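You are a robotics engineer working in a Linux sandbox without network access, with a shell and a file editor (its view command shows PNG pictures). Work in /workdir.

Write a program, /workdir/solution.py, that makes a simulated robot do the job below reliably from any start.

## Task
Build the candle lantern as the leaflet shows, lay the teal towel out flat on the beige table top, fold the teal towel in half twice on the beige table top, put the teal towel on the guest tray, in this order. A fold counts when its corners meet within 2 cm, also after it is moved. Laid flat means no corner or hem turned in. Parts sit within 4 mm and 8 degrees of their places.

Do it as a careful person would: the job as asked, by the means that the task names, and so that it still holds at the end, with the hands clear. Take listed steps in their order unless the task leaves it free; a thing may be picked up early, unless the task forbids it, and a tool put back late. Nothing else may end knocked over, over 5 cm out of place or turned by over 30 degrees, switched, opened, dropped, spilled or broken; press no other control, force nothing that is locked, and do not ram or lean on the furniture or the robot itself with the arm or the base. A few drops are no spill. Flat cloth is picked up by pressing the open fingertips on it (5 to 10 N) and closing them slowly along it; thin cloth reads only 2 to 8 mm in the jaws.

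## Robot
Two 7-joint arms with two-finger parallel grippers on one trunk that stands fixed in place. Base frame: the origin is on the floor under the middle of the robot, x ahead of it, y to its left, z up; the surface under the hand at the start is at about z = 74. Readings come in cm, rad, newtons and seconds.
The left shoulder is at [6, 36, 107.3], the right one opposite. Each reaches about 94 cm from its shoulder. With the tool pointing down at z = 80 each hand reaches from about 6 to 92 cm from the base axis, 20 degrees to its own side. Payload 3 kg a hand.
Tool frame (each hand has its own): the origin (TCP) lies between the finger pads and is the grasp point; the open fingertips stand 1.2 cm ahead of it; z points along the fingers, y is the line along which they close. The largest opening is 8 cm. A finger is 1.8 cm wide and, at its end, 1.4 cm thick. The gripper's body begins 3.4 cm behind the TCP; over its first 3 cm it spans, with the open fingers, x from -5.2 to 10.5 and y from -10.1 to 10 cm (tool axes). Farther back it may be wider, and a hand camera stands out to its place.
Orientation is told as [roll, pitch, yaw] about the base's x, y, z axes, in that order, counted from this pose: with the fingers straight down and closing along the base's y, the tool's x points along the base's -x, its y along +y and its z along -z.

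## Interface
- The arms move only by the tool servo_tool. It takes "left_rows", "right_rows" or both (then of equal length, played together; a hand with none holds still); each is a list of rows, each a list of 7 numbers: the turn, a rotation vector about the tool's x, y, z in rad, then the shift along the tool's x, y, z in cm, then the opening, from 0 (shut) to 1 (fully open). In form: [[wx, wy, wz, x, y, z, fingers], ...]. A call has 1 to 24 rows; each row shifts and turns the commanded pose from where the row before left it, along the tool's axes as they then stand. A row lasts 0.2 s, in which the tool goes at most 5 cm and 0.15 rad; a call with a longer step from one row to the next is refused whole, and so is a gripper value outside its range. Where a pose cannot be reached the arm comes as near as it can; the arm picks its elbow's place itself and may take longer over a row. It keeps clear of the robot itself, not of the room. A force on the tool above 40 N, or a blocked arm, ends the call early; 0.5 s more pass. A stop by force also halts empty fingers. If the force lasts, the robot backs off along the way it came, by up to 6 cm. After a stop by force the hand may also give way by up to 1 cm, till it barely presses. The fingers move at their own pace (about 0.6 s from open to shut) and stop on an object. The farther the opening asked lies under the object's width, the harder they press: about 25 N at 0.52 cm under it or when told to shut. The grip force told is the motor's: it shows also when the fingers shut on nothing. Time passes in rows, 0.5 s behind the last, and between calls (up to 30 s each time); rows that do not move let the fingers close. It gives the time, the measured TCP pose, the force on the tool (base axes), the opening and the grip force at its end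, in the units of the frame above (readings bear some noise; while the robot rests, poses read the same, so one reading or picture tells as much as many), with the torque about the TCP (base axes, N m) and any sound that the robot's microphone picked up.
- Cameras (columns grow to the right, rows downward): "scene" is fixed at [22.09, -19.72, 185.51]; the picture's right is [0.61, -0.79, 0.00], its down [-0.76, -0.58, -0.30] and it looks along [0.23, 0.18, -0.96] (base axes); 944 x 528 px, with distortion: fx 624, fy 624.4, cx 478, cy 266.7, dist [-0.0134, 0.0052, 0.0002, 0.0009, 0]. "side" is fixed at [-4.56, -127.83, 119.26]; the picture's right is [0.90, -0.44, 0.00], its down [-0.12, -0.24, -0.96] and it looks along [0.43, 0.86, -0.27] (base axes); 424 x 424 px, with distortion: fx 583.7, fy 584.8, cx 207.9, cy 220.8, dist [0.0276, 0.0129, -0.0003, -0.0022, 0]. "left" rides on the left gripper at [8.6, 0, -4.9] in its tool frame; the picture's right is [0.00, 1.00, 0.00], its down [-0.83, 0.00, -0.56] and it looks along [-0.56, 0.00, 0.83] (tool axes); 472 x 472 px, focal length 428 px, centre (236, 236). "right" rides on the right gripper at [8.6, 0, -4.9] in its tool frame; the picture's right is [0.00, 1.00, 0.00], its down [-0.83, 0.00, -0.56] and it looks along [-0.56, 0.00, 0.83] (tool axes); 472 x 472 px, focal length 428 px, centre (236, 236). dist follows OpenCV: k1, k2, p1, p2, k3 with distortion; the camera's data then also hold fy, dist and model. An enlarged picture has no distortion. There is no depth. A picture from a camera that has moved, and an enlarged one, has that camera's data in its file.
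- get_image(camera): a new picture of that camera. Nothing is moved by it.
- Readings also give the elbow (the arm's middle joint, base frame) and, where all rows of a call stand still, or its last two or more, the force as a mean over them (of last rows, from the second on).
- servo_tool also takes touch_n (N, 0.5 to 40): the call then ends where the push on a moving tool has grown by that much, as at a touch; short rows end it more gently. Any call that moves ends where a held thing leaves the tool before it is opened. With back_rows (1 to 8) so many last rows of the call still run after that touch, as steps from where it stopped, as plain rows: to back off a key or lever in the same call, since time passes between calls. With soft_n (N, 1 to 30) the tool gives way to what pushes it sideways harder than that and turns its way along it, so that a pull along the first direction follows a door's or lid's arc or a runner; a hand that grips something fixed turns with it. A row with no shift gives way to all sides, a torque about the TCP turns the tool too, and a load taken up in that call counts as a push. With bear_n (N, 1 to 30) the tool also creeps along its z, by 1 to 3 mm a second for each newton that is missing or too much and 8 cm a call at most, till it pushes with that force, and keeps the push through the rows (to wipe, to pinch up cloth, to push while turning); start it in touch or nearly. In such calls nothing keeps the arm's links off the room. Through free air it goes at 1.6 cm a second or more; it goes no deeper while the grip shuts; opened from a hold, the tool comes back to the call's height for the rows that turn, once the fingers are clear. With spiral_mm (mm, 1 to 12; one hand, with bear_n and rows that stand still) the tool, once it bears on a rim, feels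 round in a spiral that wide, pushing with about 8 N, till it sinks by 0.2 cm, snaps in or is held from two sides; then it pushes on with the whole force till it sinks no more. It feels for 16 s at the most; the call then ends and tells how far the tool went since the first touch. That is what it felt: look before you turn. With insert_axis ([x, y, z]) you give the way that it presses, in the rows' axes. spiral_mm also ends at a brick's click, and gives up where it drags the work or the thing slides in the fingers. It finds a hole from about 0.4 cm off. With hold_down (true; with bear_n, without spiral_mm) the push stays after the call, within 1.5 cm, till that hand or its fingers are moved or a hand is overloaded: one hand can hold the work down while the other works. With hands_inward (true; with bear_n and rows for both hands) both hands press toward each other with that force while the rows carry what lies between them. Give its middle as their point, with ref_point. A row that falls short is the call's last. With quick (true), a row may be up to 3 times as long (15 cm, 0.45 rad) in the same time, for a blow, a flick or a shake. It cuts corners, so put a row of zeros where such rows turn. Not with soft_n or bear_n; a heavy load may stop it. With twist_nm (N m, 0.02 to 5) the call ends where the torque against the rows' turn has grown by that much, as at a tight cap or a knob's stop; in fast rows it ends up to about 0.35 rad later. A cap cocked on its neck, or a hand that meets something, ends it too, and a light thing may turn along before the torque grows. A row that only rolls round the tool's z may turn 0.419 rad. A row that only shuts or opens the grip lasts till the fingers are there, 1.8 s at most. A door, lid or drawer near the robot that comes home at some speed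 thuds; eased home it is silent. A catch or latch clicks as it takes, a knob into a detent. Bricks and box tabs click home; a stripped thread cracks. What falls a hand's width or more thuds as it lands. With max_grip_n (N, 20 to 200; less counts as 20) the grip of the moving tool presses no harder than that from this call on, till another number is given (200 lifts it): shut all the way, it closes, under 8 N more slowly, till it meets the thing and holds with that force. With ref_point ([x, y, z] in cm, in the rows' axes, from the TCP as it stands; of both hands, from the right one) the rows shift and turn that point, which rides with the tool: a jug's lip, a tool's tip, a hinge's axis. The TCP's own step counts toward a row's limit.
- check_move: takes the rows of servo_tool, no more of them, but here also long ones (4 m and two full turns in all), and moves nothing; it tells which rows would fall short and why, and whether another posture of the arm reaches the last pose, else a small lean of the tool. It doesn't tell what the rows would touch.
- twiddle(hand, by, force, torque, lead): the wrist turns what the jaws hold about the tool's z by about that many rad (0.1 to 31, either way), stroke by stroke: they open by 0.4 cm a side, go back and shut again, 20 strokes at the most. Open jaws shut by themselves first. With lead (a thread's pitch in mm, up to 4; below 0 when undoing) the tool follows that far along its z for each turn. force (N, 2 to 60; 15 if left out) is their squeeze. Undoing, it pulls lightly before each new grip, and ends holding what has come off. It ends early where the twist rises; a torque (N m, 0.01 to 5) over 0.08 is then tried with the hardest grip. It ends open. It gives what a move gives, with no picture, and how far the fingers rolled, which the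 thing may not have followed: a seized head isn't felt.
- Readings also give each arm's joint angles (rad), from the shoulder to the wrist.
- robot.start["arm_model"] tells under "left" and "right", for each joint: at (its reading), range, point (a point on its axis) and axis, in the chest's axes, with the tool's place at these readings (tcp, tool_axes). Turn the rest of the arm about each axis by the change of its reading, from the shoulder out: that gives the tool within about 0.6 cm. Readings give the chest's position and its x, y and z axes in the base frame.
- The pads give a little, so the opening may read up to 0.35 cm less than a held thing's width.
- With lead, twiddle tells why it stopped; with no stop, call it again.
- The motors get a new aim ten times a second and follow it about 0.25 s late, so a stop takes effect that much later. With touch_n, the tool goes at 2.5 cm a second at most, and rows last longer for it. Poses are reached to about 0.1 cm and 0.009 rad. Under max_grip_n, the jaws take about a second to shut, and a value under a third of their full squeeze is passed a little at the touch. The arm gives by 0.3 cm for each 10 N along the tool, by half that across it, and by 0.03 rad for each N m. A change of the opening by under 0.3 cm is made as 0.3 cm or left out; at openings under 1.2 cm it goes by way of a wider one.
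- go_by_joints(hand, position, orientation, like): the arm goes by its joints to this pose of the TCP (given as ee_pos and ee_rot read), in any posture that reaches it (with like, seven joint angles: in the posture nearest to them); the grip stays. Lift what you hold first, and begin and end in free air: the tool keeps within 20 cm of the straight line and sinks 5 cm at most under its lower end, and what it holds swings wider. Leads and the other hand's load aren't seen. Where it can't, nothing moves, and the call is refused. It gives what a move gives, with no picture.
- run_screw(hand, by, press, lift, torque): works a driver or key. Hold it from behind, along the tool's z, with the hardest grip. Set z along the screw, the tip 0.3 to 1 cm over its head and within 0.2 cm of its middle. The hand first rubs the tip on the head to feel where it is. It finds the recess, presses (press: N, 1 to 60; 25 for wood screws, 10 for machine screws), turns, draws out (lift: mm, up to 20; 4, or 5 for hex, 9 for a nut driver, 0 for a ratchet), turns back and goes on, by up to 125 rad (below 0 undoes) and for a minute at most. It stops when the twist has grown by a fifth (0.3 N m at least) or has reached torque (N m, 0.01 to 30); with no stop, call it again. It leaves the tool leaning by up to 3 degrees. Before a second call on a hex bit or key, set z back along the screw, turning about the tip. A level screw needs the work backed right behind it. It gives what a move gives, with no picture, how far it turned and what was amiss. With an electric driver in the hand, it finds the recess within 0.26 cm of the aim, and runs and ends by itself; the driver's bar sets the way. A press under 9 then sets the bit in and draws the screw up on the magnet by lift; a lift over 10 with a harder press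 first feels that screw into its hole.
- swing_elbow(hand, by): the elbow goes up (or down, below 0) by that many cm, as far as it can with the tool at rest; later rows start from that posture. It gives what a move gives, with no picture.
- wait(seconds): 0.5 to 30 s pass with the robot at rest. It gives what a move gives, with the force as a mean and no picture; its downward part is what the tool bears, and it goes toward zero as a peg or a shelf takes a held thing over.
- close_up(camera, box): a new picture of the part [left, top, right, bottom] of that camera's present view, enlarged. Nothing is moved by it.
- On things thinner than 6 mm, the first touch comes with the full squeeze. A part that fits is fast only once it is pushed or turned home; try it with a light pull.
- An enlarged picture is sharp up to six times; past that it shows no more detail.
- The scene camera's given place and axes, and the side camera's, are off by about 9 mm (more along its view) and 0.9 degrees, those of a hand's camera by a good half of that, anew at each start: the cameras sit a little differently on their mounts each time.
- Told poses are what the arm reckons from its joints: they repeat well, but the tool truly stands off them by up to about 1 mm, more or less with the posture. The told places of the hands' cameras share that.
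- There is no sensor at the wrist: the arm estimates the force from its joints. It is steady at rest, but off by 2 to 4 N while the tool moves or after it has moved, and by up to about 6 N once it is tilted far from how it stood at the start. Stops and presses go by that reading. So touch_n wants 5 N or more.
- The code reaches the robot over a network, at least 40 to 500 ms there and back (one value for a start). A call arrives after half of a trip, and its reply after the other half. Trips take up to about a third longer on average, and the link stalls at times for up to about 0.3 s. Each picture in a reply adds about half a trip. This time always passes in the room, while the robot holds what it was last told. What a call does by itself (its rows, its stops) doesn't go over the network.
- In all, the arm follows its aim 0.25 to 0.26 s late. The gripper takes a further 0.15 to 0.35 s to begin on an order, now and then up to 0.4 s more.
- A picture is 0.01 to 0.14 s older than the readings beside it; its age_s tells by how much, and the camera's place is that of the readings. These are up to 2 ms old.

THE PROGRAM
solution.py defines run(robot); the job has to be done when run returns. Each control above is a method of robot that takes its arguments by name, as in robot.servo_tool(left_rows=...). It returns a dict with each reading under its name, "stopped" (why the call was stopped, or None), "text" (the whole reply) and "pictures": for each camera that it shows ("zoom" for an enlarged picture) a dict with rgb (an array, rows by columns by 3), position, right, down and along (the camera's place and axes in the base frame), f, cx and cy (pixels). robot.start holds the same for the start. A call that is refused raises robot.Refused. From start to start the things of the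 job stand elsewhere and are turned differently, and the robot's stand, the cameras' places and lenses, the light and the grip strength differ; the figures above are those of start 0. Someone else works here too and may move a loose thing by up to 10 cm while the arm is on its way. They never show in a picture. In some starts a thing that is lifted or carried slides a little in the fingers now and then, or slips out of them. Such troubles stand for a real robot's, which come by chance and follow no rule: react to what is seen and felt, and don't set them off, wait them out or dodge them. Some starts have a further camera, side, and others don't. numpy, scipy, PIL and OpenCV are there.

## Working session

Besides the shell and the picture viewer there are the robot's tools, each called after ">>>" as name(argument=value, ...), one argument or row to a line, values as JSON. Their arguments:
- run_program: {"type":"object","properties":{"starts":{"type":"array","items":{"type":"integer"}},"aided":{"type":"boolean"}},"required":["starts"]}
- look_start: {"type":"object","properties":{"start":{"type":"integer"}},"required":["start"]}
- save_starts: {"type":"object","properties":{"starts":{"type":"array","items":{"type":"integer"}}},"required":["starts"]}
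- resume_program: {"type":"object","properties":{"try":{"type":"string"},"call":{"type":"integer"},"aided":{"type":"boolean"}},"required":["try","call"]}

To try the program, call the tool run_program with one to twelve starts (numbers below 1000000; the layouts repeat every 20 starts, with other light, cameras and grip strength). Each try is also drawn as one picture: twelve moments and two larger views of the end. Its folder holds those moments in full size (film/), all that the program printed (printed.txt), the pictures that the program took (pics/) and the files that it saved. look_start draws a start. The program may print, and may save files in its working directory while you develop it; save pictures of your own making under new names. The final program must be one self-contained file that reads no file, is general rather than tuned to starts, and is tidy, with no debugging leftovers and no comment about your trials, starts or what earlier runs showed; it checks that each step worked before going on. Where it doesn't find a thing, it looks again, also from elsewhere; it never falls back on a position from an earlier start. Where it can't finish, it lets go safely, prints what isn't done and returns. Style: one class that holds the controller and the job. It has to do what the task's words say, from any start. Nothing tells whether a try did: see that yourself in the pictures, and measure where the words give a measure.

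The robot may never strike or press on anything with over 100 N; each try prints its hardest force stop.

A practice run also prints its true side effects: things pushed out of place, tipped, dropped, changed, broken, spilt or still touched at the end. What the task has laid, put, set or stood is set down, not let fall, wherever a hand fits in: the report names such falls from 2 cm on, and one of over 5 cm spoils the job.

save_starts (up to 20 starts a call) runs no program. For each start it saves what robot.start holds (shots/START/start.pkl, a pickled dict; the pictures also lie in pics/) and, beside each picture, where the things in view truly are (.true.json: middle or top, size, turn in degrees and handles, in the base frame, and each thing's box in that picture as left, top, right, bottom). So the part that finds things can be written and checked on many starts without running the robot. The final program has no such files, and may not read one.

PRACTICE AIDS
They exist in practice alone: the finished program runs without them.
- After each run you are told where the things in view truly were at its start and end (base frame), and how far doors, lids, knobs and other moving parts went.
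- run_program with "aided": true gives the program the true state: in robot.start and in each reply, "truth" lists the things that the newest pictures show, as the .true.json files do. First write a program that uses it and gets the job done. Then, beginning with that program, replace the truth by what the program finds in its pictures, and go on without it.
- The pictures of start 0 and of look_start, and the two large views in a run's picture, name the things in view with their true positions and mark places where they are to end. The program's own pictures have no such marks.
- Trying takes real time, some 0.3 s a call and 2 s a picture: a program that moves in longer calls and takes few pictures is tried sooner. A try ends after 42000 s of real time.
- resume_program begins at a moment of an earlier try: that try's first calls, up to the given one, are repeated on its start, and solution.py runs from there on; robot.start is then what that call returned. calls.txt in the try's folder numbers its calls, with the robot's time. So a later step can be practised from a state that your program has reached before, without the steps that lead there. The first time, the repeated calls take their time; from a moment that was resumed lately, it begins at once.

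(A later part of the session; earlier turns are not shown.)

```bash
cd /workdir && sed -n 420,900p src/main.py
```

```text
                continue
            tray = rectangle(cells(dark))
            if abs(tray.length - TRAY.length) < 2.5 and abs(tray.width - TRAY.width) < 2.5:
                tray.axis *= np.sign(tray.axis[0])
                self.tray = tray
                self.pocket = above(tray.middle + TRAY.pocket * tray.axis, POCKET.height)
                return view
        raise RuntimeError("the tray was not found")

    def find_edges(self, views):
        """Finds the table's near and left edges, where the wood gives way to grey. Glare pales the wood,
        so what is bright does not count as grey; and the table reaches at least as far as the tray."""
        greys = []
        for view in views:
            red, blue, light, seen = self.chart(view, 0)
            greys.append(np.ma.masked_array((blue - red) * (light < 0.1), ~seen))
        grey = np.ma.mean(np.ma.stack(greys), 0)

        def edge(band, axis, places, outward):
            profile = np.where(band.count(axis) > 25, np.ma.median(band, axis).filled(0), np.nan)
            shown = ~np.isnan(profile)
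            wood = largest(ndimage.binary_closing(shown & (np.nan_to_num(profile) < 0.09), iterations=3))
            if not wood.any():
                raise RuntimeError("the table's edges were not found")
            return outward * np.max(outward * places[wood])

        self.near = min(edge(grey[:, GRID_Y > self.tray.middle[1] + 15], 1, GRID_X, -1),
                        self.tray.middle[0] - TRAY.length / 2)
        self.wall = edge(grey[(GRID_X > self.near + 2) & (GRID_X < self.near + 32)], 0, GRID_Y, 1)

    def find_leaflet(self, views, least):
        """Finds the foot of the standing leaflet: a line with wood before it and paper behind it."""
        votes = 0
        for view in views:
            red, blue, _, seen = self.chart(view, 0)
            paper = (blue - red > 0.3) & (red + blue / 2 > -0.12)
            votes = votes + seen * (1.0 * paper - (np.abs(blue - red) < 0.12))
        votes = np.sign(votes).astype(np.float32)[::2, ::2]
        offsets = lattice(*[np.arange(-65, 66) * 2 * CELL] * 2)
        best = (0, None, None)
        for angle in np.radians(np.arange(-30, 31, 1.5)):
            back = vec(math.cos(angle), math.sin(angle))
            depth, side = offsets @ back, np.abs(offsets @ across(back)) - LEAFLET.width / 2
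            inside = (depth > 0) & (depth < 2) & (side < 0)
            kernel = (2.0 * inside - ((np.abs(depth) < 2) & (side < 3))).reshape(131, 131)
            scores = cv2.filter2D(votes, -1, kernel / np.abs(kernel).sum(), borderType=cv2.BORDER_CONSTANT)
            row, column = np.unravel_index(scores.argmax(), scores.shape)
            if scores.max() > best[0]:
                best = scores.max(), vec(GRID_X[2 * row], GRID_Y[2 * column]), back
        if best[0] > least:
            self.leaflet = Record(foot=best[1], back=best[2])

    def barred(self, ground):
        """Which of these places hold no loose part: those under the leaflet, in the pocket or seen to be empty."""
        depth, side = ((ground - self.leaflet.foot) @ np.c_[self.leaflet.back, across(self.leaflet.back)]).T
        barred = ((np.linalg.norm(ground - self.pocket[:2], axis=1) < 5)
                  | ((depth > -2) & (np.abs(side) < LEAFLET.width / 2 + 1)))
        for place in self.mirages:
            barred |= np.linalg.norm(ground - place[:2], axis=1) < 1
        return barred

    def find_parts(self, names, views):
        """Finds standing parts by their rims, which agree between the views only at the right height."""
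        ground = lattice(np.arange(self.near + 1, self.near + 58, 0.3), np.arange(-62, self.wall, 0.3))
        shape = (len(np.unique(ground[:, 0])), -1)
        angles = np.linspace(0, 2 * math.pi, 20, endpoint=False)
        found = {}
        for name in names:
            part = PARTS[name]
            centres = np.c_[ground, np.full(len(ground), TABLE + part.height)]
            total, count = np.zeros(len(ground)), np.zeros(len(ground))
            for view in views:
                inner = ndimage.minimum_filter(view.free, 41, mode="constant")
                column, row = np.clip(self.pixels(view, centres), 0, len(inner) - 1).astype(int).T
                seen = inner[row, column] > 0
                if seen.any():
                    scores = np.zeros(len(ground))
                    scores[seen] = self.ring_scores(view, part.radii[:1], centres[seen], angles)
                    scores[cv2.blur(view.tint[..., 0], (15, 15))[row, column] < -0.27] /= 2    # the towel's weave
                    total += seen * np.log(ndimage.maximum_filter(scores.reshape(shape), 3).ravel() + 0.02)
                    count += seen
            scores = np.exp((total + math.log(0.4)) / (count + 1))
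            scores[(count < 2) | self.barred(ground)] = 0
            for other, foot in {**self.places, **found}.items():
                if other in found or other not in names:
                    scores[np.linalg.norm(ground - foot[:2], axis=1) < 4] = 0
            if scores.max() > part.clarity:
                found[name] = above(ground[scores.argmax()], 0)
        self.places.update(found)
        return found

    def fallen_spots(self, name, views):
        """Up to three places that have the colour of a part, the likeliest first."""
        part, total, count = PARTS[name], 0, 0
        for view in views:
            red, blue, _, seen = self.chart(view, part.radii[0])
            total = total + seen * ~is_teal(red, blue) * np.clip((blue - red) / part.hue, 0, 1)
            count = count + seen
        ground = lattice(GRID_X, GRID_Y)
        scores = cv2.GaussianBlur(total / (count + 0.3), (0, 0), 8).ravel()
        scores[self.barred(ground) | (np.abs(ground[:, 0] - self.near - 30) > 28) | (ground[:, 1] > self.wall - 2)] = 0
        spots = [foot[:2] for foot in self.places.values()]
        for _ in range(3):
            for spot in spots:
                scores[np.linalg.norm(ground - spot, axis=1) < 6] = 0
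            if scores.max() > 0.28:
                spots.append(ground[scores.argmax()])
        return spots[len(self.places):]

    def fit_fallen(self, view, name, spot):
        """How a part lies near a spot: its middle, and the ways that its top may point; or None."""
        part = PARTS[name]
        middle, angle, step, turns = above(spot, part.radii[0]), 0.0, 0.2, np.arange(0, math.pi, 0.09)
        for span in (15, 4, 3):
            centres = middle + step * lattice(*[np.arange(-span, span + 1)] * 2, [0])
            scores = np.array([self.fallen_scores(view, part, centres, angle + turn) for turn in turns])
            turn, centre = np.unravel_index(scores.argmax(), scores.shape)
            middle, angle = centres[centre], angle + turns[turn]
            step, turns = step / 2, np.linspace(-0.4, 0.4, 5) * step
        if scores.max() < 0.48:
            return None
        tops = [end * vec(math.cos(angle), math.sin(angle), 0) for end in (1, -1)]
        if name == "candle":
            tops = [max(tops, key=lambda top: self.wick_score(view, middle + part.height / 2 * top, top))]
        return Record(middle=middle, tops=tops)

    def wick_score(self, view, root, way):
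        """How much a thin line that runs from a point along a way differs in colour from what lies beside it."""
        along, aside = lattice(np.linspace(0.3, 0.9, 7), np.arange(-0.8, 0.81, 0.05)).T
        points = root + np.outer(along, way) + np.outer(aside, unit(np.cross(way, root - view.picture["position"])))
        strip = cv2.remap(view.tint, self.pixels(view, points.reshape(7, -1, 3)), None, cv2.INTER_LINEAR).mean(0)
        return np.linalg.norm(strip - ndimage.median_filter(strip, (13, 1)), axis=1)[6:-6].max()

    def part_views(self):
        """Views of the left part of the table, where the lantern's parts are laid out. If the left camera
        is dazzled, the right hand takes them from its own side."""
        if "left" in self.dazzled:
            self.park("left")
            poses = [self.viewpoint(above((x, 33), 0), 48, 0, yaw)
                     for x, yaw in ((62, 1.0), (62, 1.4), (46, 1.7), (46, 1.2))]
            views = list(self.views_from("right", poses))
            self.park("right")
            return views
        left = min(self.wall - 22, 43)
        spots = [(20, left - 14), (20, left), (32, left - 3), (32, left - 17)]
        return list(self.views_from("left", [self.overlook("left", (self.near + x, y), 52, 0.45) for x, y in spots]))

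    def survey(self):
        """Finds the tray, the table's edges, the leaflet and the parts, and calibrates both cameras."""
        self.travel({"left": self.viewpoint(above((46, 28), 0), 56, 0.5)})
        far_view = self.find_tray()
        first_view = self.look("left")
        if "left" not in self.dazzled:
            self.find_edges([first_view])
        views = self.part_views()
        self.find_edges(views)
        for shift, least in ((0, 0.6), (8, 0.55), (-8, 0.45)):
            spot = self.near + 34 + shift, self.tray.middle[1] + 26
            views += self.views_from("right", [self.overlook("right", spot, 52, 0.3)])
            self.find_leaflet(views, least)
            if self.leaflet:
                break
        else:
            raise RuntimeError("the leaflet was not found")
        for _ in range(3):
            poses = [self.viewpoint(self.pocket, *stance)
                     for stance in ((19, 0.4, 0), (10, 0, 0), (13, 0, 1.3), (18, 0, 0.2), (13, 0, -1.5))]
            poses = [pose for pose in poses if self.strain("right", *pose[:2]) < 1]
            if self.calibrate("right", POCKET.radii, self.pocket, [far_view, *self.views_from("right", poses)]):
                break
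            far_view = self.find_tray()
        else:
            raise RuntimeError("the tray's pocket was not found")
        self.find_tray()
        self.park("right")
        self.find_parts(list(PARTS), views[:4])
        for name in sorted(self.places, key=lambda name: np.linalg.norm(self.places[name][:2] - (55, 25))):
            rim = self.places[name] + (0, 0, PARTS[name].height)
            close = max(11, 17 - PARTS[name].height)
            poses = [self.viewpoint(rim, *stance)
                     for stance in ((21, 0.2, -1), (21, 0.2, 0), (close, 0, 0.3), (20, 0.2, 1))]
            poses = [pose for pose in poses if self.strain("left", *pose[:2]) < 1 and self.room(*pose[:2]) > 2]
            if len(poses) > 2 and self.calibrate("left", PARTS[name].radii, rim, list(self.views_from("left", poses))):
                break

    def find_towel(self, view, height=0.4):
        """The towel's outline in a view: its points, area and rectangle, and its tips, sharpest first."""
        red, blue, _, seen = self.chart(view, height)
        mask = ndimage.binary_opening(seen & is_teal(red, blue))
        mask = largest(ndimage.binary_fill_holes(ndimage.binary_closing(mask, iterations=2)))
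        points = cells(mask)
        if len(points) * CELL ** 2 < 15:
            return None
        disc = cv2.getStructuringElement(cv2.MORPH_ELLIPSE, (25, 25)).astype(np.float32)
        angles = 360 * cv2.filter2D((mask | ~seen).astype(np.float32), -1, disc / disc.sum())
        rim = mask & ~ndimage.binary_erosion(mask) & (angles < max(155, angles[mask].min() + 10))
        tips = []
        for angle, point in sorted(zip(angles[rim], cells(rim)), key=lambda pair: pair[0]):
            if all(np.linalg.norm(point - tip.point) > 2.6 for tip in tips):
                inward = unit(points[np.linalg.norm(points - point, axis=1) < 4.5].mean(0) - point)
                tips.append(Record(point=point, inward=inward, angle=float(angle)))
        return Record(points=points, area=len(points) * CELL ** 2, tips=tips, box=rectangle(points), view=view,
                      whole=not (ndimage.binary_dilation(mask, iterations=3) & ~seen).any())

    def hem_score(self, view, start, end):
        """The share of the way between two points along which the view shows an unbroken hem."""
        shares, offsets = lattice(np.linspace(0.08, 0.92, 50), np.arange(-2.5, 2.55, 0.1)).T
        points = start + np.outer(shares, end - start) + np.outer(offsets, unit(across(end - start)))
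        pixels = self.pixels(view, np.c_[points, np.full(len(points), TABLE + 0.8)]).reshape(50, -1, 2)
        strip = cv2.remap(view.tint, pixels, None, cv2.INTER_LINEAR)
        steps = np.linalg.norm(ndimage.gaussian_filter(strip, (0.8, 1, 0), order=(0, 1, 0)), axis=2)
        best = np.zeros(steps.shape[1])
        for row in np.clip(steps / 0.02 - 0.5, 0, 1):
            best = ndimage.maximum_filter1d(best, 5) + row
        return best.max() / len(steps)

    def find_corners(self, view, tip, ways):
        """Measures how well the layers of the folded towel meet at its free corner, which is near tip.

        Counted along the two ways that lead inward from there, outer is the corner of the outline and
        top that of the top layer: the innermost point from which an edge runs along each way. spread
        allows for the bottom layer, which the first fold leaves hidden a little inward along the second way.
        A corner that juts out at the side makes a step in the outline; step is how far off that lies.
        """
        ticks = np.arange(-3, 8, 0.05)
        ground = lattice(ticks, ticks)
        pixels = self.pixels(view, tip + np.c_[ground @ ways, np.zeros(len(ground))]).reshape(len(ticks), -1, 2)
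        patch = cv2.remap(np.log(view.picture["rgb"].astype(np.float32) + 20), pixels, None, cv2.INTER_LINEAR)
        red, blue, _ = cv2.split(cv2.remap(view.tint, pixels, None, cv2.INTER_LINEAR))
        cloth = largest(ndimage.binary_opening(is_teal(red, blue), iterations=2))
        runs = []
        for image in (patch, patch.transpose(1, 0, 2)):
            slope = ndimage.gaussian_filter(image, (1.3, 3, 0), order=(1, 0, 0))
            edge = np.linalg.norm(slope - ndimage.gaussian_filter1d(slope, 3, 0), axis=2)
            run = np.clip(0.4 * edge / np.median(edge[120:, 120:]) - 0.6, 0, 1)
            for column in reversed(range(len(ticks) - 2)):
                onward = np.maximum(run[:, column + 1], 0.98 * ndimage.maximum_filter1d(run[:, column + 2], 3))
                run[:, column] = 0.975 * onward + 0.025 * run[:, column]
            runs.append(run)
        scores = np.minimum(runs[0], runs[1].T) * ndimage.binary_dilation(cloth, iterations=6)
        scores = ndimage.gaussian_filter(scores, 1)[:160, :160]
        if scores.max() < 0.65 or not cloth.any():
            raise RuntimeError("the folded towel shows no corner")
        rim = ground[cloth.ravel()]
        outer = rim[rim.sum(1) < rim.sum(1).min() + 3].min(0)
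        peaks = scores == ndimage.maximum_filter(scores, 11)
        corners, scores = ticks[np.argwhere(peaks)], scores[peaks]
        clearest = scores[np.linalg.norm(corners - outer, axis=1) > 0.7].max()
        corners = corners[scores >= np.clip(clearest - 0.05, 0.65, 0.8)]
        top = corners[corners.sum(1).argmax()]
        spread = max(np.linalg.norm(corners - outer, axis=1).max(), math.dist(top, outer + (0, 1.3)))
        side = np.c_[ticks, ticks[cloth.argmax(1)]][(ticks > outer[0] + 0.22) & (ticks < outer[0] + 3.3)]
        jumps = side[:-8, 1] - side[8:, 1]
        steps = side[4:-4, 0][jumps > max(0.27, jumps.max() - 0.07)]
        step = math.hypot(steps.mean() - outer[0], side[0, 1] - side[jumps.argmax() + 8, 1]) if len(steps) else 0
        return Record(outer=tip[:2] + outer @ ways, top=tip[:2] + top @ ways, lag=top - outer, spread=spread, step=step)

    # ------------------------------------------------------------------ the lantern

    def sight_ring(self, hand, radii, guess, axes):
        """Hovers over a ring and measures its centre, always from the same place in the tool's axes."""
        for _ in range(3):
            self.travel({hand: (guess - axes @ (2.5, 0, 13), axes)})
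            view = self.look(hand)
            centre, score = self.fit_ring(view, radii, guess, 2.0)
            if score < 0.45:
                return None, view
            if np.linalg.norm(centre - guess) < 0.8:
                break
            guess = centre
        return centre, view

    def foot_offset(self, view, name):
        """How far along the tool's x a held part's foot stands, by the arc that faces the camera."""
        part, (position, axes) = PARTS[name], self.pose[view.hand]
        angles = heading(axes[:, 0]) + np.linspace(-1.15, 1.15, 48)
        foot, score = self.fit_ring(view, part.radii[:1], position - (0, 0, part.grip), 0.9, angles=angles)
        return (foot - position)[:2] @ axes[:2, 0] if score > 0.4 else None

    def search(self, name):
        """Looks for a part that is not where it was: round that place, then all over the table."""
        sweeps = [("left", [(self.near + x, self.wall - y) for x in (10, 24, 36) for y in (22, 38)]),
                  ("right", [(self.near + x, self.tray.middle[1] + y) for y in (44, 22, 2) for x in (10, 24, 36)])]
        if name in self.last_seen:
            spot = self.last_seen.pop(name)[:2]
            spot[1] = min(spot[1], self.wall - 20)
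            sweeps.insert(0, ("left" if spot[1] > 5 else "right", spot + [(0, -6), (0, 5), (9, 0)]))
        for hand, spots in sweeps:
            self.park(OTHER[hand])
            poses = [self.overlook(hand, (max(x, 40), y), 50, 0.45 if x > 36 else 0.7) for x, y in spots]
            views = self.part_views() if hand == "left" and hand in self.dazzled else list(self.views_from(hand, poses))
            if self.find_parts([name], views):
                return
            if PARTS[name].hue and any(self.stand_up(name, spot) for spot in self.fallen_spots(name, views)):
                return
        self.mirages.clear()
        raise RuntimeError(f"the {name} was not found")

    def stand_up(self, name, spot):
        """Stands a part up that has fallen near a spot; returns whether it lay there.

        The hand takes it with the wrist leaning over its top and tips it upright. Where the arm has no
        room for that, the part is first laid down in a better place.
        """
        part, hand = PARTS[name], "left" if spot[1] > 8 else "right"
        shoulder = vec(6, 36 * SIDE[hand])
        self.park(OTHER[hand])
        for _ in range(3):
            lie = self.fit_fallen(self.look_down(hand, above(spot, part.radii[0]), 22), name, spot)
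            if not lie:
                return False
            grips = []
            for top, (pitch, flip) in itertools.product(lie.tops, ((0.85, 0), (0, 0), (0, math.pi))):
                point = above(lie.middle + (part.height / 2 - 0.56 * part.radii[0]) * top, max(part.radii[0], 2.2))
                grip = self.stance(hand, point, {wrap(heading(top) + flip): 0}, (pitch,))
                grip.point, grip.flip = point, flip
                grip.cost += 20 * grip.fault - 10 * pitch * np.sign(top[:2] @ unit(spot - shoulder) + 0.35)
                grips.append(grip)
            grip = min(grips, key=lambda grip: grip.cost)
            self.lift_part(hand, name, grip.point, grip.axes)
            foot = self.free_spot([hand])
            spot, outward = foot[:2], heading(foot[:2] - shoulder)
            if grip.pitch:
                ease = {yaw: abs(wrap(yaw - grip.yaw)) for yaw in (outward - 1.57, outward + 1.57)}
                self.set_down(hand, foot, self.stance(hand, foot + (0, 0, part.grip), ease, (-0.62,)).axes)
                self.park(hand)
                return True
            ease = {}
            for way in outward + np.linspace(-1.57, 1.57, 5):
                faults = [self.stance(hand, above(foot, 2.2), {way + off: 0}, (0.85,)).fault for off in (-0.2, 0, 0.2)]
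                yaw = wrap(way + grip.flip)
                ease[yaw] = abs(yaw - grip.yaw) + 10 * sum(faults)
            stance = self.stance(hand, above(foot, 2.2), ease, (0,))
            self.travel({hand: (above(foot, 14), attitude((grip.yaw + stance.yaw) / 2))})
            self.set_down(hand, foot, stance.axes)
            del self.places[name]
        return False

    def lay_over(self, hand, name):
        """Lays a standing part on its side, the reverse of standing it up."""
        grip = self.places.pop(name) + (0, 0, PARTS[name].grip)
        yaws = np.linspace(-2, 2, 11)
        stance = self.stance(hand, grip, {yaw: abs(yaw + SIDE[hand]) for yaw in yaws}, (-0.62,))
        self.lift_part(hand, name, grip, stance.axes)
        foot, ease = self.free_spot([hand]), {yaw: abs(yaw - stance.yaw) for yaw in yaws}
        self.set_down(hand, foot, self.stance(hand, above(foot, 2.2), ease, (0.85,)).axes)
        self.last_seen[name] = self.places.pop(name)

    def lift_part(self, hand, name, grip, axes):
        self.travel({hand: (grip + (0, 0, 12), axes, OPEN)})
        self.move({hand: [(grip + (0, 0, 5),)]}, 3)
        self.grasp(hand, name, grip)
        self.rise([hand], 10, 1.0)

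    def part_stance(self, hand, name, foot, pitches=None):
        """The best way to hold a standing part. The right hand, which seats the parts, holds them upright."""
        pitches = pitches or ((0, 0.15, 0.3, 0.45, -0.15) if hand == "left" else (0,))
        yaws = {yaw: 0.4 * abs(yaw) for yaw in np.arange(-1.8, 1.81, 0.2)}
        return self.stance(hand, foot + (0, 0, PARTS[name].grip), yaws, pitches, ignore=name)

    def make_room(self, hand, name):
        """Moves the taller parts away that leave a hand no room to take this one."""
        foot = self.places[name]
        for other in sorted(self.places, key=lambda other: -PARTS[other].height):
            if (PARTS[other].height > PARTS[name].height and math.dist(foot, self.places[other]) < 13
                    and self.part_stance(hand, name, foot).room < 0.3):
                self.pick(hand, other)
                self.set_down(hand, self.free_spot([hand]))

    def grasp(self, hand, name, grip):
        if self.move({hand: [(grip,)]}, 0.5, touch_n=9) and self.at(hand)[2] > grip[2] + 0.4:
            raise RuntimeError(f"the fingers met something on the way down to the {name}")
        self.fingers([hand], [0])
        if not -0.6 < self.gap(hand) - 2 * PARTS[name].radii[0] < 0.3:
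            raise RuntimeError(f"the fingers missed the {name}")
        self.held[hand] = name

    def pick(self, hand, name):
        """Takes a part by its sides, looking twice on the way down, and lifts it gently. A dazzled camera
        may not show the white candle, which is then taken where the other one saw it. Returns by how
        much foot_offset is out for this part."""
        self.make_room(hand, name)
        part, foot = PARTS[name], self.places[name]
        stance = self.part_stance(hand, name, foot)
        self.opening[hand] = OPEN
        rim, _ = self.sight_ring(hand, part.radii, foot + (0, 0, part.height), stance.axes)
        if rim is not None:
            self.move({hand: [(rim + (0, 0, 6),), (rim + (0, 0, 3),)]}, 3)
            view = self.look(hand)
            nearer, score = self.fit_ring(view, part.radii, rim, 1.0, 1.2)
        if rim is not None and score > 0.45 and math.dist(nearer[:2], rim[:2]) < 0.8:
            self.places[name] = foot = rim - (0, 0, part.height)
            if name == "candle" and hand not in self.dazzled and self.wick_score(view, nearer, vec(0, 0, 1)) < 0.02:
                self.lay_over(hand, name)
                raise RuntimeError("the candle stood wick down")
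        else:
            self.last_seen[name] = self.places.pop(name)
            if name != "candle" or hand not in self.dazzled:
                self.mirages.append(foot)
                raise RuntimeError(f"the {name} is no longer where it was")
        self.grasp(hand, name, foot + (0, 0, part.grip))
        expected = (foot - self.at(hand))[:2] @ self.pose[hand][1][:2, 0]
        seen = self.foot_offset(self.look(hand), name) if hand == "right" else None
        self.rise([hand], 8, 1.0)
        self.places.pop(name, None)
        return seen - expected if seen is not None and abs(seen - expected) < 0.35 else 0

    def free_spot(self, hands):
        """A place on the table, away from its edge and the other things, that these hands reach."""
        def freedom(xy):
            gaps = [np.linalg.norm(xy - foot[:2]) - 9 for foot in self.places.values()]
            gaps.append(np.linalg.norm(self.clutter - xy, axis=1).min() - 5)
            gaps += [4 - 2 * self.strain(hand, above(xy, height), attitude()) for hand in hands for height in (3, 20)]
            return (min(gaps) - 0.02 * np.linalg.norm(xy - self.at(hands[0])[:2])
                    - 0.2 * max(0, abs(xy[1]) - 14) - 0.3 * max(0, self.near + 15 - xy[0]))

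        spots = lattice(self.near + np.arange(7, 29, 2), np.arange(self.tray.middle[1] + 20, self.wall - 14, 2))
        return above(max(spots, key=freedom), 0)

    def set_down(self, hand, foot, axes=None):
        """Lowers the held part onto the table, however far it has slid in the fingers. Without axes,
        the tool keeps the pitch that it has."""
        name = self.held[hand]
        grip = foot + (0, 0, PARTS[name].grip)
        if axes is None:
            axes = self.part_stance(hand, name, foot, (math.asin(self.pose[hand][1][2, 0]),)).axes
        self.travel({hand: (grip + (0, 0, 9), axes)})
        if self.move({hand: [(above(foot, PARTS[name].height + 1.5),)]}, 0.4, touch_n=9):
            self.clutter = np.vstack([self.clutter, foot[:2]])
            self.rise([hand], 6)
            raise RuntimeError(f"something lies where the {name} was to stand")
        self.move({hand: [(above(foot, 1.7),)]}, 0.3, touch_n=6)
        self.fingers([hand], [OPEN])
        self.held[hand], self.places[name] = None, foot
        self.rise([hand], 12)

    def insert(self, name, bias):
        """Lowers the held part into its seat, lets go once it is home, and checks how it stands."""
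        part, cup = PARTS[name], PARTS["cup"]
        radii, height = (POCKET.radii, POCKET.height) if name == "cup" else (cup.radii, cup.seat + cup.height)
        axes = attitude()
        self.travel({"right": (above(self.pocket[:2] - 14 * self.tray.axis + (0, 15), part.grip + 9), axes)})
        for _ in range(4):
            target, view = self.sight_ring("right", radii, above(self.pocket, height), axes)
            if target is None:
                raise RuntimeError(f"the seat of the {name} is no longer where it was")
            self.pocket = above(target, POCKET.height)
            offset = self.foot_offset(view, name)
            if offset is None or abs(offset - bias) > 0.7:
                raise RuntimeError(f"the {name} has slid in the fingers")
            home = above(target - (offset - bias) * axes[:, 0], part.seat + part.grip)
            self.move({"right": [(above(home, part.lip + part.grip + 3),),
                                 (above(home, part.lip + part.grip + 1),)]}, 2.5)
            self.move({"right": [(home - (0, 0, 0.5),)]}, 0.4, touch_n=6)
            if 0.35 < self.at("right")[2] - home[2] < 2.3:
                self.fingers(["right"], [0, 0], bear_n=8, spiral_mm=3)
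            if abs(self.at("right")[2] - home[2]) < 0.35:
                break
            self.rise(["right"], part.lip + 1, 1.5)
        else:
            raise RuntimeError(f"the {name} does not go into its seat")
        self.fingers(["right"], [OPEN])
        self.held["right"], self.places[name] = None, above(target, part.seat)
        self.move({"right": [(above(self.at("right"), part.seat + part.height + 3),)]}, 2)
        if not self.seated(name):
            raise RuntimeError(f"the {name} does not stand in its seat")
        del self.places[name]

    def seated(self, name):
        part = PARTS[name]
        rim, _ = self.sight_ring("right", part.radii, above(self.pocket, part.seat + part.height), attitude())
        return rim is not None and np.linalg.norm((rim - self.pocket)[:2]) < 0.55

    def build_lantern(self):
        self.survey()
        self.clutter = self.look_at_towel().points[::20]
        for name in PARTS:
            self.mirages.clear()
            for _ in range(8):
                try:
                    if name not in self.places:
```

```bash
cd /workdir && sed -n 900,1200p src/main.py
```

```text
                    if name not in self.places:
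                        self.search(name)
                    if self.strain("right", self.places[name] + (3, 3, 20), attitude()) > 0:
                        self.park("right")
                        self.pick("left", name)
                        self.set_down("left", self.free_spot(HANDS))
                    self.park("left")
                    self.insert(name, self.pick("right", name))
                    print(f"The {name} stands in its seat.")
                    break
                except RuntimeError as trouble:
                    print(f"Setback: {trouble}")
                    self.let_go()
                    self.park("left")
                    self.find_tray()
            else:
                raise RuntimeError(f"the {name} could not be put in its place")

    # ------------------------------------------------------------------ handling cloth

    @property
    def bench(self):
        """The free stretch of table between the tray, the leaflet and the robot."""
        right = self.tray.middle[1] + (np.abs(self.tray.axis) @ (TRAY.width, TRAY.length)) / 2
        ends = [self.leaflet.foot + side * LEAFLET.width / 2 * across(self.leaflet.back) for side in (-1, 1)]
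        return Record(near=max(self.near + 1.3, 25.5), far=min(end[0] for end in ends), middle=max(0, right + 29.5))

    def look_at_towel(self, spot=None, height=58):
        """Looks for the towel with the right hand, moving on till it sees all of it."""
        self.park("left")
        middle = vec(max(self.near + 16.5, 42), self.bench.middle)
        spots = [middle if spot is None else spot, middle + (8, -25), middle + (8, 15), self.tray.middle]
        towel = None
        for _ in range(4):
            self.travel({"right": self.overlook("right", spots.pop(0) + (0.11 * height, 0), height, 0.4)})
            towel = self.find_towel(self.look("right")) or towel
            if towel and towel.whole:
                break
            if towel:
                spots.insert(0, towel.box.middle)
                height = 60
        if not towel:
            raise RuntimeError("the towel was not found")
        return towel

    def pinch(self, grips, opening, layers=1, start=5.3, outward=None, lift=(0, 0, 2), base=0.0):
        """Presses the open fingertips on the cloth and closes them slowly along it; grips maps each hand
        to a spot and its axes. Returns the hands that came up empty.

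        With outward, the spot is that of the inner fingertip, which stays there while the outer one
        comes from beyond the hem. That one is set so much lower that it takes the given number of
        layers; it is set higher instead where the layer lies on other cloth, which reaches up to base.
        """
        def pose(hand, gap, height):
            spot, axes = grips[hand]
            point = above(spot, height)
            if outward is not None:
                sign = np.sign(axes[:2, 1] @ outward)
                slant = min(0.25, 0.3 * layers / gap) if layers > 1 else -0.05 if base else 0.05
                axes = tilted(axes, sign * axes[:2, 1], slant)
                point += sign * axes[:, 1] * gap / 2
            return on_tips(point, axes, gap)

        self.move({hand: [pose(hand, opening, start + 3), pose(hand, opening, start)] for hand in grips}, 3)
        if any(np.linalg.norm(self.at(hand) - pose(hand, opening, start)[0]) > 1 for hand in grips):
            raise RuntimeError("the towel lies out of reach")
        resting = np.mean([self.state[hand + "_wrist_force"][2] for hand in grips])
        press = 10 + float(np.clip(resting - 0.5, -1.5, 2.5))
        lowest = base + 0.3 * layers + (0.1 if outward is None else -0.2)
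        self.move({hand: [pose(hand, opening, lowest)] for hand in grips}, 0.5, touch_n=8)
        gaps = [opening] * 2 + list(np.arange(opening, 0.7 + 0.45 * layers, -0.36))
        while gaps:
            steps = {}
            for hand in grips:
                height = self.at(hand)[2] - pose(hand, gaps[0], 0)[0][2]
                shut = (*pose(hand, gaps[-1] - 0.4, height)[:2], 0)
                steps[hand] = [pose(hand, gap, height) for gap in gaps] + [shut] * 2
            if not self.play(steps, bear_n=press):
                break
            gaps = [gap for gap in gaps[1:] if gap < max(map(self.gap, grips)) - 0.1]
        else:
            self.fingers(grips, [0, 0])
        for hand in grips:
            self.held[hand] = "towel"
        goals = {hand: [(self.at(hand) + lift,)] for hand in grips}
        try:
            self.move(goals, 1.5)
        except RuntimeError:
            self.move(goals, 1.5)
        missed = [hand for hand in grips if self.gap(hand) < 0.15]
        for hand in missed:
            self.held[hand] = None
        return missed

    def check_hold(self, hands, least=0.1):
        if any(self.gap(hand) < least for hand in hands):
            raise RuntimeError("the towel slipped out of the fingers")

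    def release(self, hands, opening=4.0, still=None):
        """Opens the fingers slowly; with still, the finger that lies that way stays where it is."""
        steps = {}
        for hand in hands:
            position, axes = self.pose[hand]
            shift = 0 if still is None else -axes[:, 1] * np.sign(axes[:2, 1] @ still) / 2
            steps[hand] = [(position + shift * (gap - self.gap(hand)) + (0, 0, 0.03 * row), axes, gap)
                           for row, gap in enumerate(np.linspace(self.gap(hand) + 0.8, opening, 7), 1)]
            self.held[hand] = None
        self.play(steps)

    def turn_out(self, way, opening):
        """Lets go of a hem that has curled back, and sweeps it over with the trailing fingers."""
        self.release(HANDS, opening, way)
        sweep = (opening / 2 + 0.5, 0.1), (opening / 2 + 3.7, 2.3)
        self.move({hand: [(self.at(hand) + (*(ahead * way), up), tilted(self.pose[hand][1], -way, 0.1))
                          for ahead, up in sweep] for hand in HANDS}, 2)
        self.rise(HANDS, 5.7, 2)

    # ------------------------------------------------------------------ laying the towel flat

    def tip_grip(self, hand, tip, closing, inset=3.2, turn=0.0):
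        """Where and how to pinch a tip, the fingers closing about along the given direction."""
        xy = tip.point + inset * tip.inward
        yaws, skews = {}, ((0, 0), (-0.4, 1), (0.4, 1), (-0.8, 2), (0.8, 2), (1.57, 3))
        for flip, (skew, cost) in itertools.product((-1, 1), skews):
            yaw = wrap(heading(closing) + flip * math.pi / 2 + skew)
            later = SIDE[hand] * wrap(yaw + turn)
            yaws[yaw] = cost + 0.5 * abs(later + 0.6) + 3 * max(0, later - 1.4, -2.2 - later)
        stance = self.stance(hand, above(xy, 1.6), yaws)
        stance.xy = xy
        return stance

    def take_tip(self, hand, tip, crosswise=False):
        """Pinches a tip of the towel after a closer look; returns the way the cloth ran from it."""
        for attempt in range(4):
            grip = self.tip_grip(hand, tip, across(tip.inward) if crosswise else tip.inward)
            self.travel({hand: (above(tip.point + 2 * tip.inward, 16), grip.axes, OPEN)})
            towel = self.find_towel(self.look(hand))
            tips = [seen for seen in (towel.tips if towel else [])
                    if np.linalg.norm(seen.point - tip.point) < 4 + attempt]
            if tips:
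                tip = min(tips, key=lambda seen: np.linalg.norm(seen.point - tip.point) + seen.angle / 30)
            elif not towel or np.linalg.norm(towel.points - tip.point - 3 * tip.inward, axis=1).min() > 1:
                break
            grip = self.tip_grip(hand, tip, across(tip.inward) if crosswise else tip.inward, 3.2 + 0.6 * attempt)
            if not self.pinch({hand: (grip.xy, grip.axes)}, 6.0 if attempt or crosswise else 5.0):
                return wrap(heading(tip.inward) - grip.yaw)
            crosswise = not crosswise
        raise RuntimeError("a tip of the towel could not be pinched")

    def stretch(self, span, yaws):
        """Lifts the towel with both hands and draws it taut; returns how far apart the hands are."""
        bench = self.bench
        x = max(bench.near + 23, 53)
        self.move({hand: [(self.over(hand, TABLE + 12),),
                          (above((x, bench.middle + SIDE[hand] * span / 2), 34), attitude(yaws[hand]))]
                   for hand in HANDS})
        for _ in range(3):
            self.check_hold(HANDS)
            self.move({hand: [(above((x, bench.middle + SIDE[hand] * 27), 34),)] for hand in HANDS}, 0.5, touch_n=5)
            span = self.at("left")[1] - self.at("right")[1]
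            if span > 53 or self.state["right_wrist_force"][1] - self.state["left_wrist_force"][1] > 4:
                break
        self.check_hold(HANDS)
        return span

    def spread(self, span, yaws, length, margin):
        """Lays the towel, which hangs so long from both hands, on the bench from the far side to the near.
        Its hem meets the table in motion, so that it trails out. margin is the cloth in the fingers."""
        bench = self.bench
        end = bench.near + margin
        run = min(length + 8, bench.far + 0.3 - end)

        def path(hand, points):
            y = bench.middle + SIDE[hand] * span / 2
            axes = self.stance(hand, above((end, y), 2.4), {yaws[hand]: 0}).axes
            return [(above((end + back, y), height), axes) for back, height in points]

        self.move({hand: path(hand, [(run, length + 1.2)]) for hand in HANDS}, 3)
        self.note(self.robot.wait(seconds=1.5))
        self.check_hold(HANDS)
        curve = [(run - 3, length + 0.2), (run - 11, length - 2.7), (0.42 * run, 0.6 * length), (3.5, 4.4), (0, 2.4)]
        self.move({hand: path(hand, curve) for hand in HANDS}, 4.8)

    def trail(self, hand):
        """Hangs the towel from one hand and draws its end along the table; returns the tip of that end.

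        The end has to meet the table at a shallow angle, or it rolls under and shows blunt.
        """
        free, side, top = OTHER[hand], SIDE[hand], 56
        x, y = max(self.near + 18, 47), np.clip(self.bench.middle - side * 16, -16, 16)

        def pose(along, height):
            return above((x, y + side * along), height), attitude(0, -0.027 * max(0, height - 23))

        for attempt in range(4):
            self.park(free)
            self.move({hand: [pose(0, top)]})
            self.note(self.robot.wait(seconds=2))
            self.move({hand: [pose(26, top - 10.5), pose(45, 0.7 * top - 14.5)],
                       free: [(), self.viewpoint(above((x, y + side * 9), 0), 40, 0.3)]})
            self.check_hold([hand])
            tail = self.find_towel(self.look(free))
            tip = min(tail.tips, key=lambda tip: side * tip.point[1], default=None) if tail else None
            if not tip or side * (tip.point[1] - y) > 22:
                top = max(34, top - 11)
            elif tip.angle < 126 or attempt > 1:
                return tip
        raise RuntimeError("the towel's hanging end was not found")

    def spread_by_diagonal(self, towel, skip):
        """Hangs the towel by a tip and takes the tip that hangs lowest, till both are opposite corners.

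        A square tip is likely a true corner. So are those that trailed when the towel was last laid, and
        of a folded towel the near left one; of a heap, one toward the right hand is preferred. skip passes
        over tips that were tried in vain.
        """
        folded = towel.area > 0.85 * towel.box.length * towel.box.width
        liking = vec(-0.2, 0.2) if folded else vec(0.12, 0) if towel.area > 450 else vec(0.03, -0.06)

        def hand_for(tip):
            return "left" if tip.point[1] > self.bench.middle + 4 else "right"

        def cost(tip):
            return abs(tip.angle - 105) / 25 + self.tip_grip(hand_for(tip), tip, tip.inward).cost - liking @ tip.point

        tip = sorted(towel.tips, key=cost)[skip % len(towel.tips)]
        hand = hand_for(tip)
        self.park(OTHER[hand])
        runs = {hand: self.take_tip(hand, tip)}
        self.rise([hand], 30 if math.dist(tip.point, self.tray.middle) < TRAY.length / 2 else 6)
        for hangs in range(1, 5):
            free, side = OTHER[hand], SIDE[hand]
            if self.held[free]:
                self.move({hand: [(self.at(hand) + (0, 0, 6),)], free: [(self.at(free) + (0, side * 6, -8),)]}, 3)
                self.release([free], 5.0)
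                self.move({free: [(self.at(free) + (0, -side * 8, 6),)]})
            runs[free] = self.take_tip(free, self.trail(hand), crosswise=True)
            yaws = {key: float(np.clip(wrap(-SIDE[key] * math.pi / 2 - runs[key]), -1.5, 1.5)) for key in HANDS}
            span = self.stretch(np.linalg.norm(self.at("left") - self.at("right")), yaws)
            if span > (47, 45, 40, 0)[hangs - 1]:
                break
            hand = free
        self.spread(span - 4, yaws, 25.5, 5.0)
        self.release(HANDS)
        self.rise(HANDS, 8)

    def square_tips(self, towel):
        """For each corner of the towel's rectangle, nearest first, the square tip that lies in it, or None."""
        box = towel.box
        corners = [box.middle + a * box.length / 2 * box.axis + b * box.width / 2 * across(box.axis)
                   for a in (-1, 1) for b in (-1, 1)]
        return [next((tip for tip in towel.tips if 84 < tip.angle < 131 and math.dist(tip.point, corner) < 3), None)
                for corner in sorted(corners, key=lambda corner: corner[0])]

    def long_edge(self, towel):
        """A long edge to lift the towel by, with a grip for each end; or None.

        That is the near edge if it lies clean. Else it is the farthest one that shows from end to end,
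        for one that runs under other cloth would wrap the towel round itself.
        """
        pairs = [(pair, 1) for pair in itertools.combinations(towel.tips, 2)]
        near_tips = self.square_tips(towel)[:2]
        if all(near_tips) and towel.area > 0.9 * TOWEL.length * TOWEL.width and towel.box.width > TOWEL.width - 0.3:
            pairs.append((near_tips, -1))
        choices = []
        for pair, way in pairs:
            right, left = sorted(pair, key=lambda tip: tip.point[1])
            edge = left.point - right.point
            misfit, outward = np.linalg.norm(edge) - TOWEL.length, -way * unit(across(edge))
            behind = np.sum((towel.points - left.point) @ outward < 0) * CELL ** 2
            if edge[1] < 25 or not -7 < misfit < 2.5 or behind < 200 or min(left.angle, right.angle) > 135:
                continue
            score = self.hem_score(towel.view, right.point, left.point)
            if score > 0.66:
                tips, turn = {"left": left, "right": right}, math.pi / 2 - heading(edge)
                grips = {hand: self.tip_grip(hand, tips[hand], outward, turn=turn) for hand in HANDS}
                cost = abs(misfit) / 2 - 8 * score
                cost += sum(max(0, tip.angle - 112) / 15 - 0.2 * tip.point[0] for tip in pair)
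                if max(grip.fault for grip in grips.values()) < 1.5:
                    choices.append(Record(cost=cost + 50 * way, tips=tips, grips=grips, turn=turn, outward=outward))
        return min(choices, key=lambda choice: choice.cost, default=None)

    def spread_by_edge(self, edge):
        missed, margin = HANDS, 3.6
        self.travel({hand: (above(grip.xy, 15), grip.axes, 5.0) for hand, grip in edge.grips.items()})
        for inset, opening, outward in ((-0.3, 4.4, edge.outward), (0.9, 5.45, None), (1.8, 5.9, None)):
            shift = 0 if outward is None else -1.5 * outward
            grips = {hand: (edge.grips[hand].xy + inset * edge.tips[hand].inward + shift, edge.grips[hand].axes)
                     for hand in missed}
            missed = self.pinch(grips, opening, 1, 3.3, outward)
            if not missed:
                break
        else:
            raise RuntimeError("a corner of the towel could not be pinched")
        yaws = {hand: wrap(grip.yaw + edge.turn) for hand, grip in edge.grips.items()}
        span = self.stretch(min(np.linalg.norm(self.at("left") - self.at("right")), 36), yaws)
        self.spread(span - (1.2 if span < 45 else 4), yaws, TOWEL.width + 1.7 - margin, margin)
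        if edge.outward[0] > 0:
            self.turn_out(vec(-1, 0), 2.4)
        else:
            self.release(HANDS, 6.0, vec(1, 0))
```

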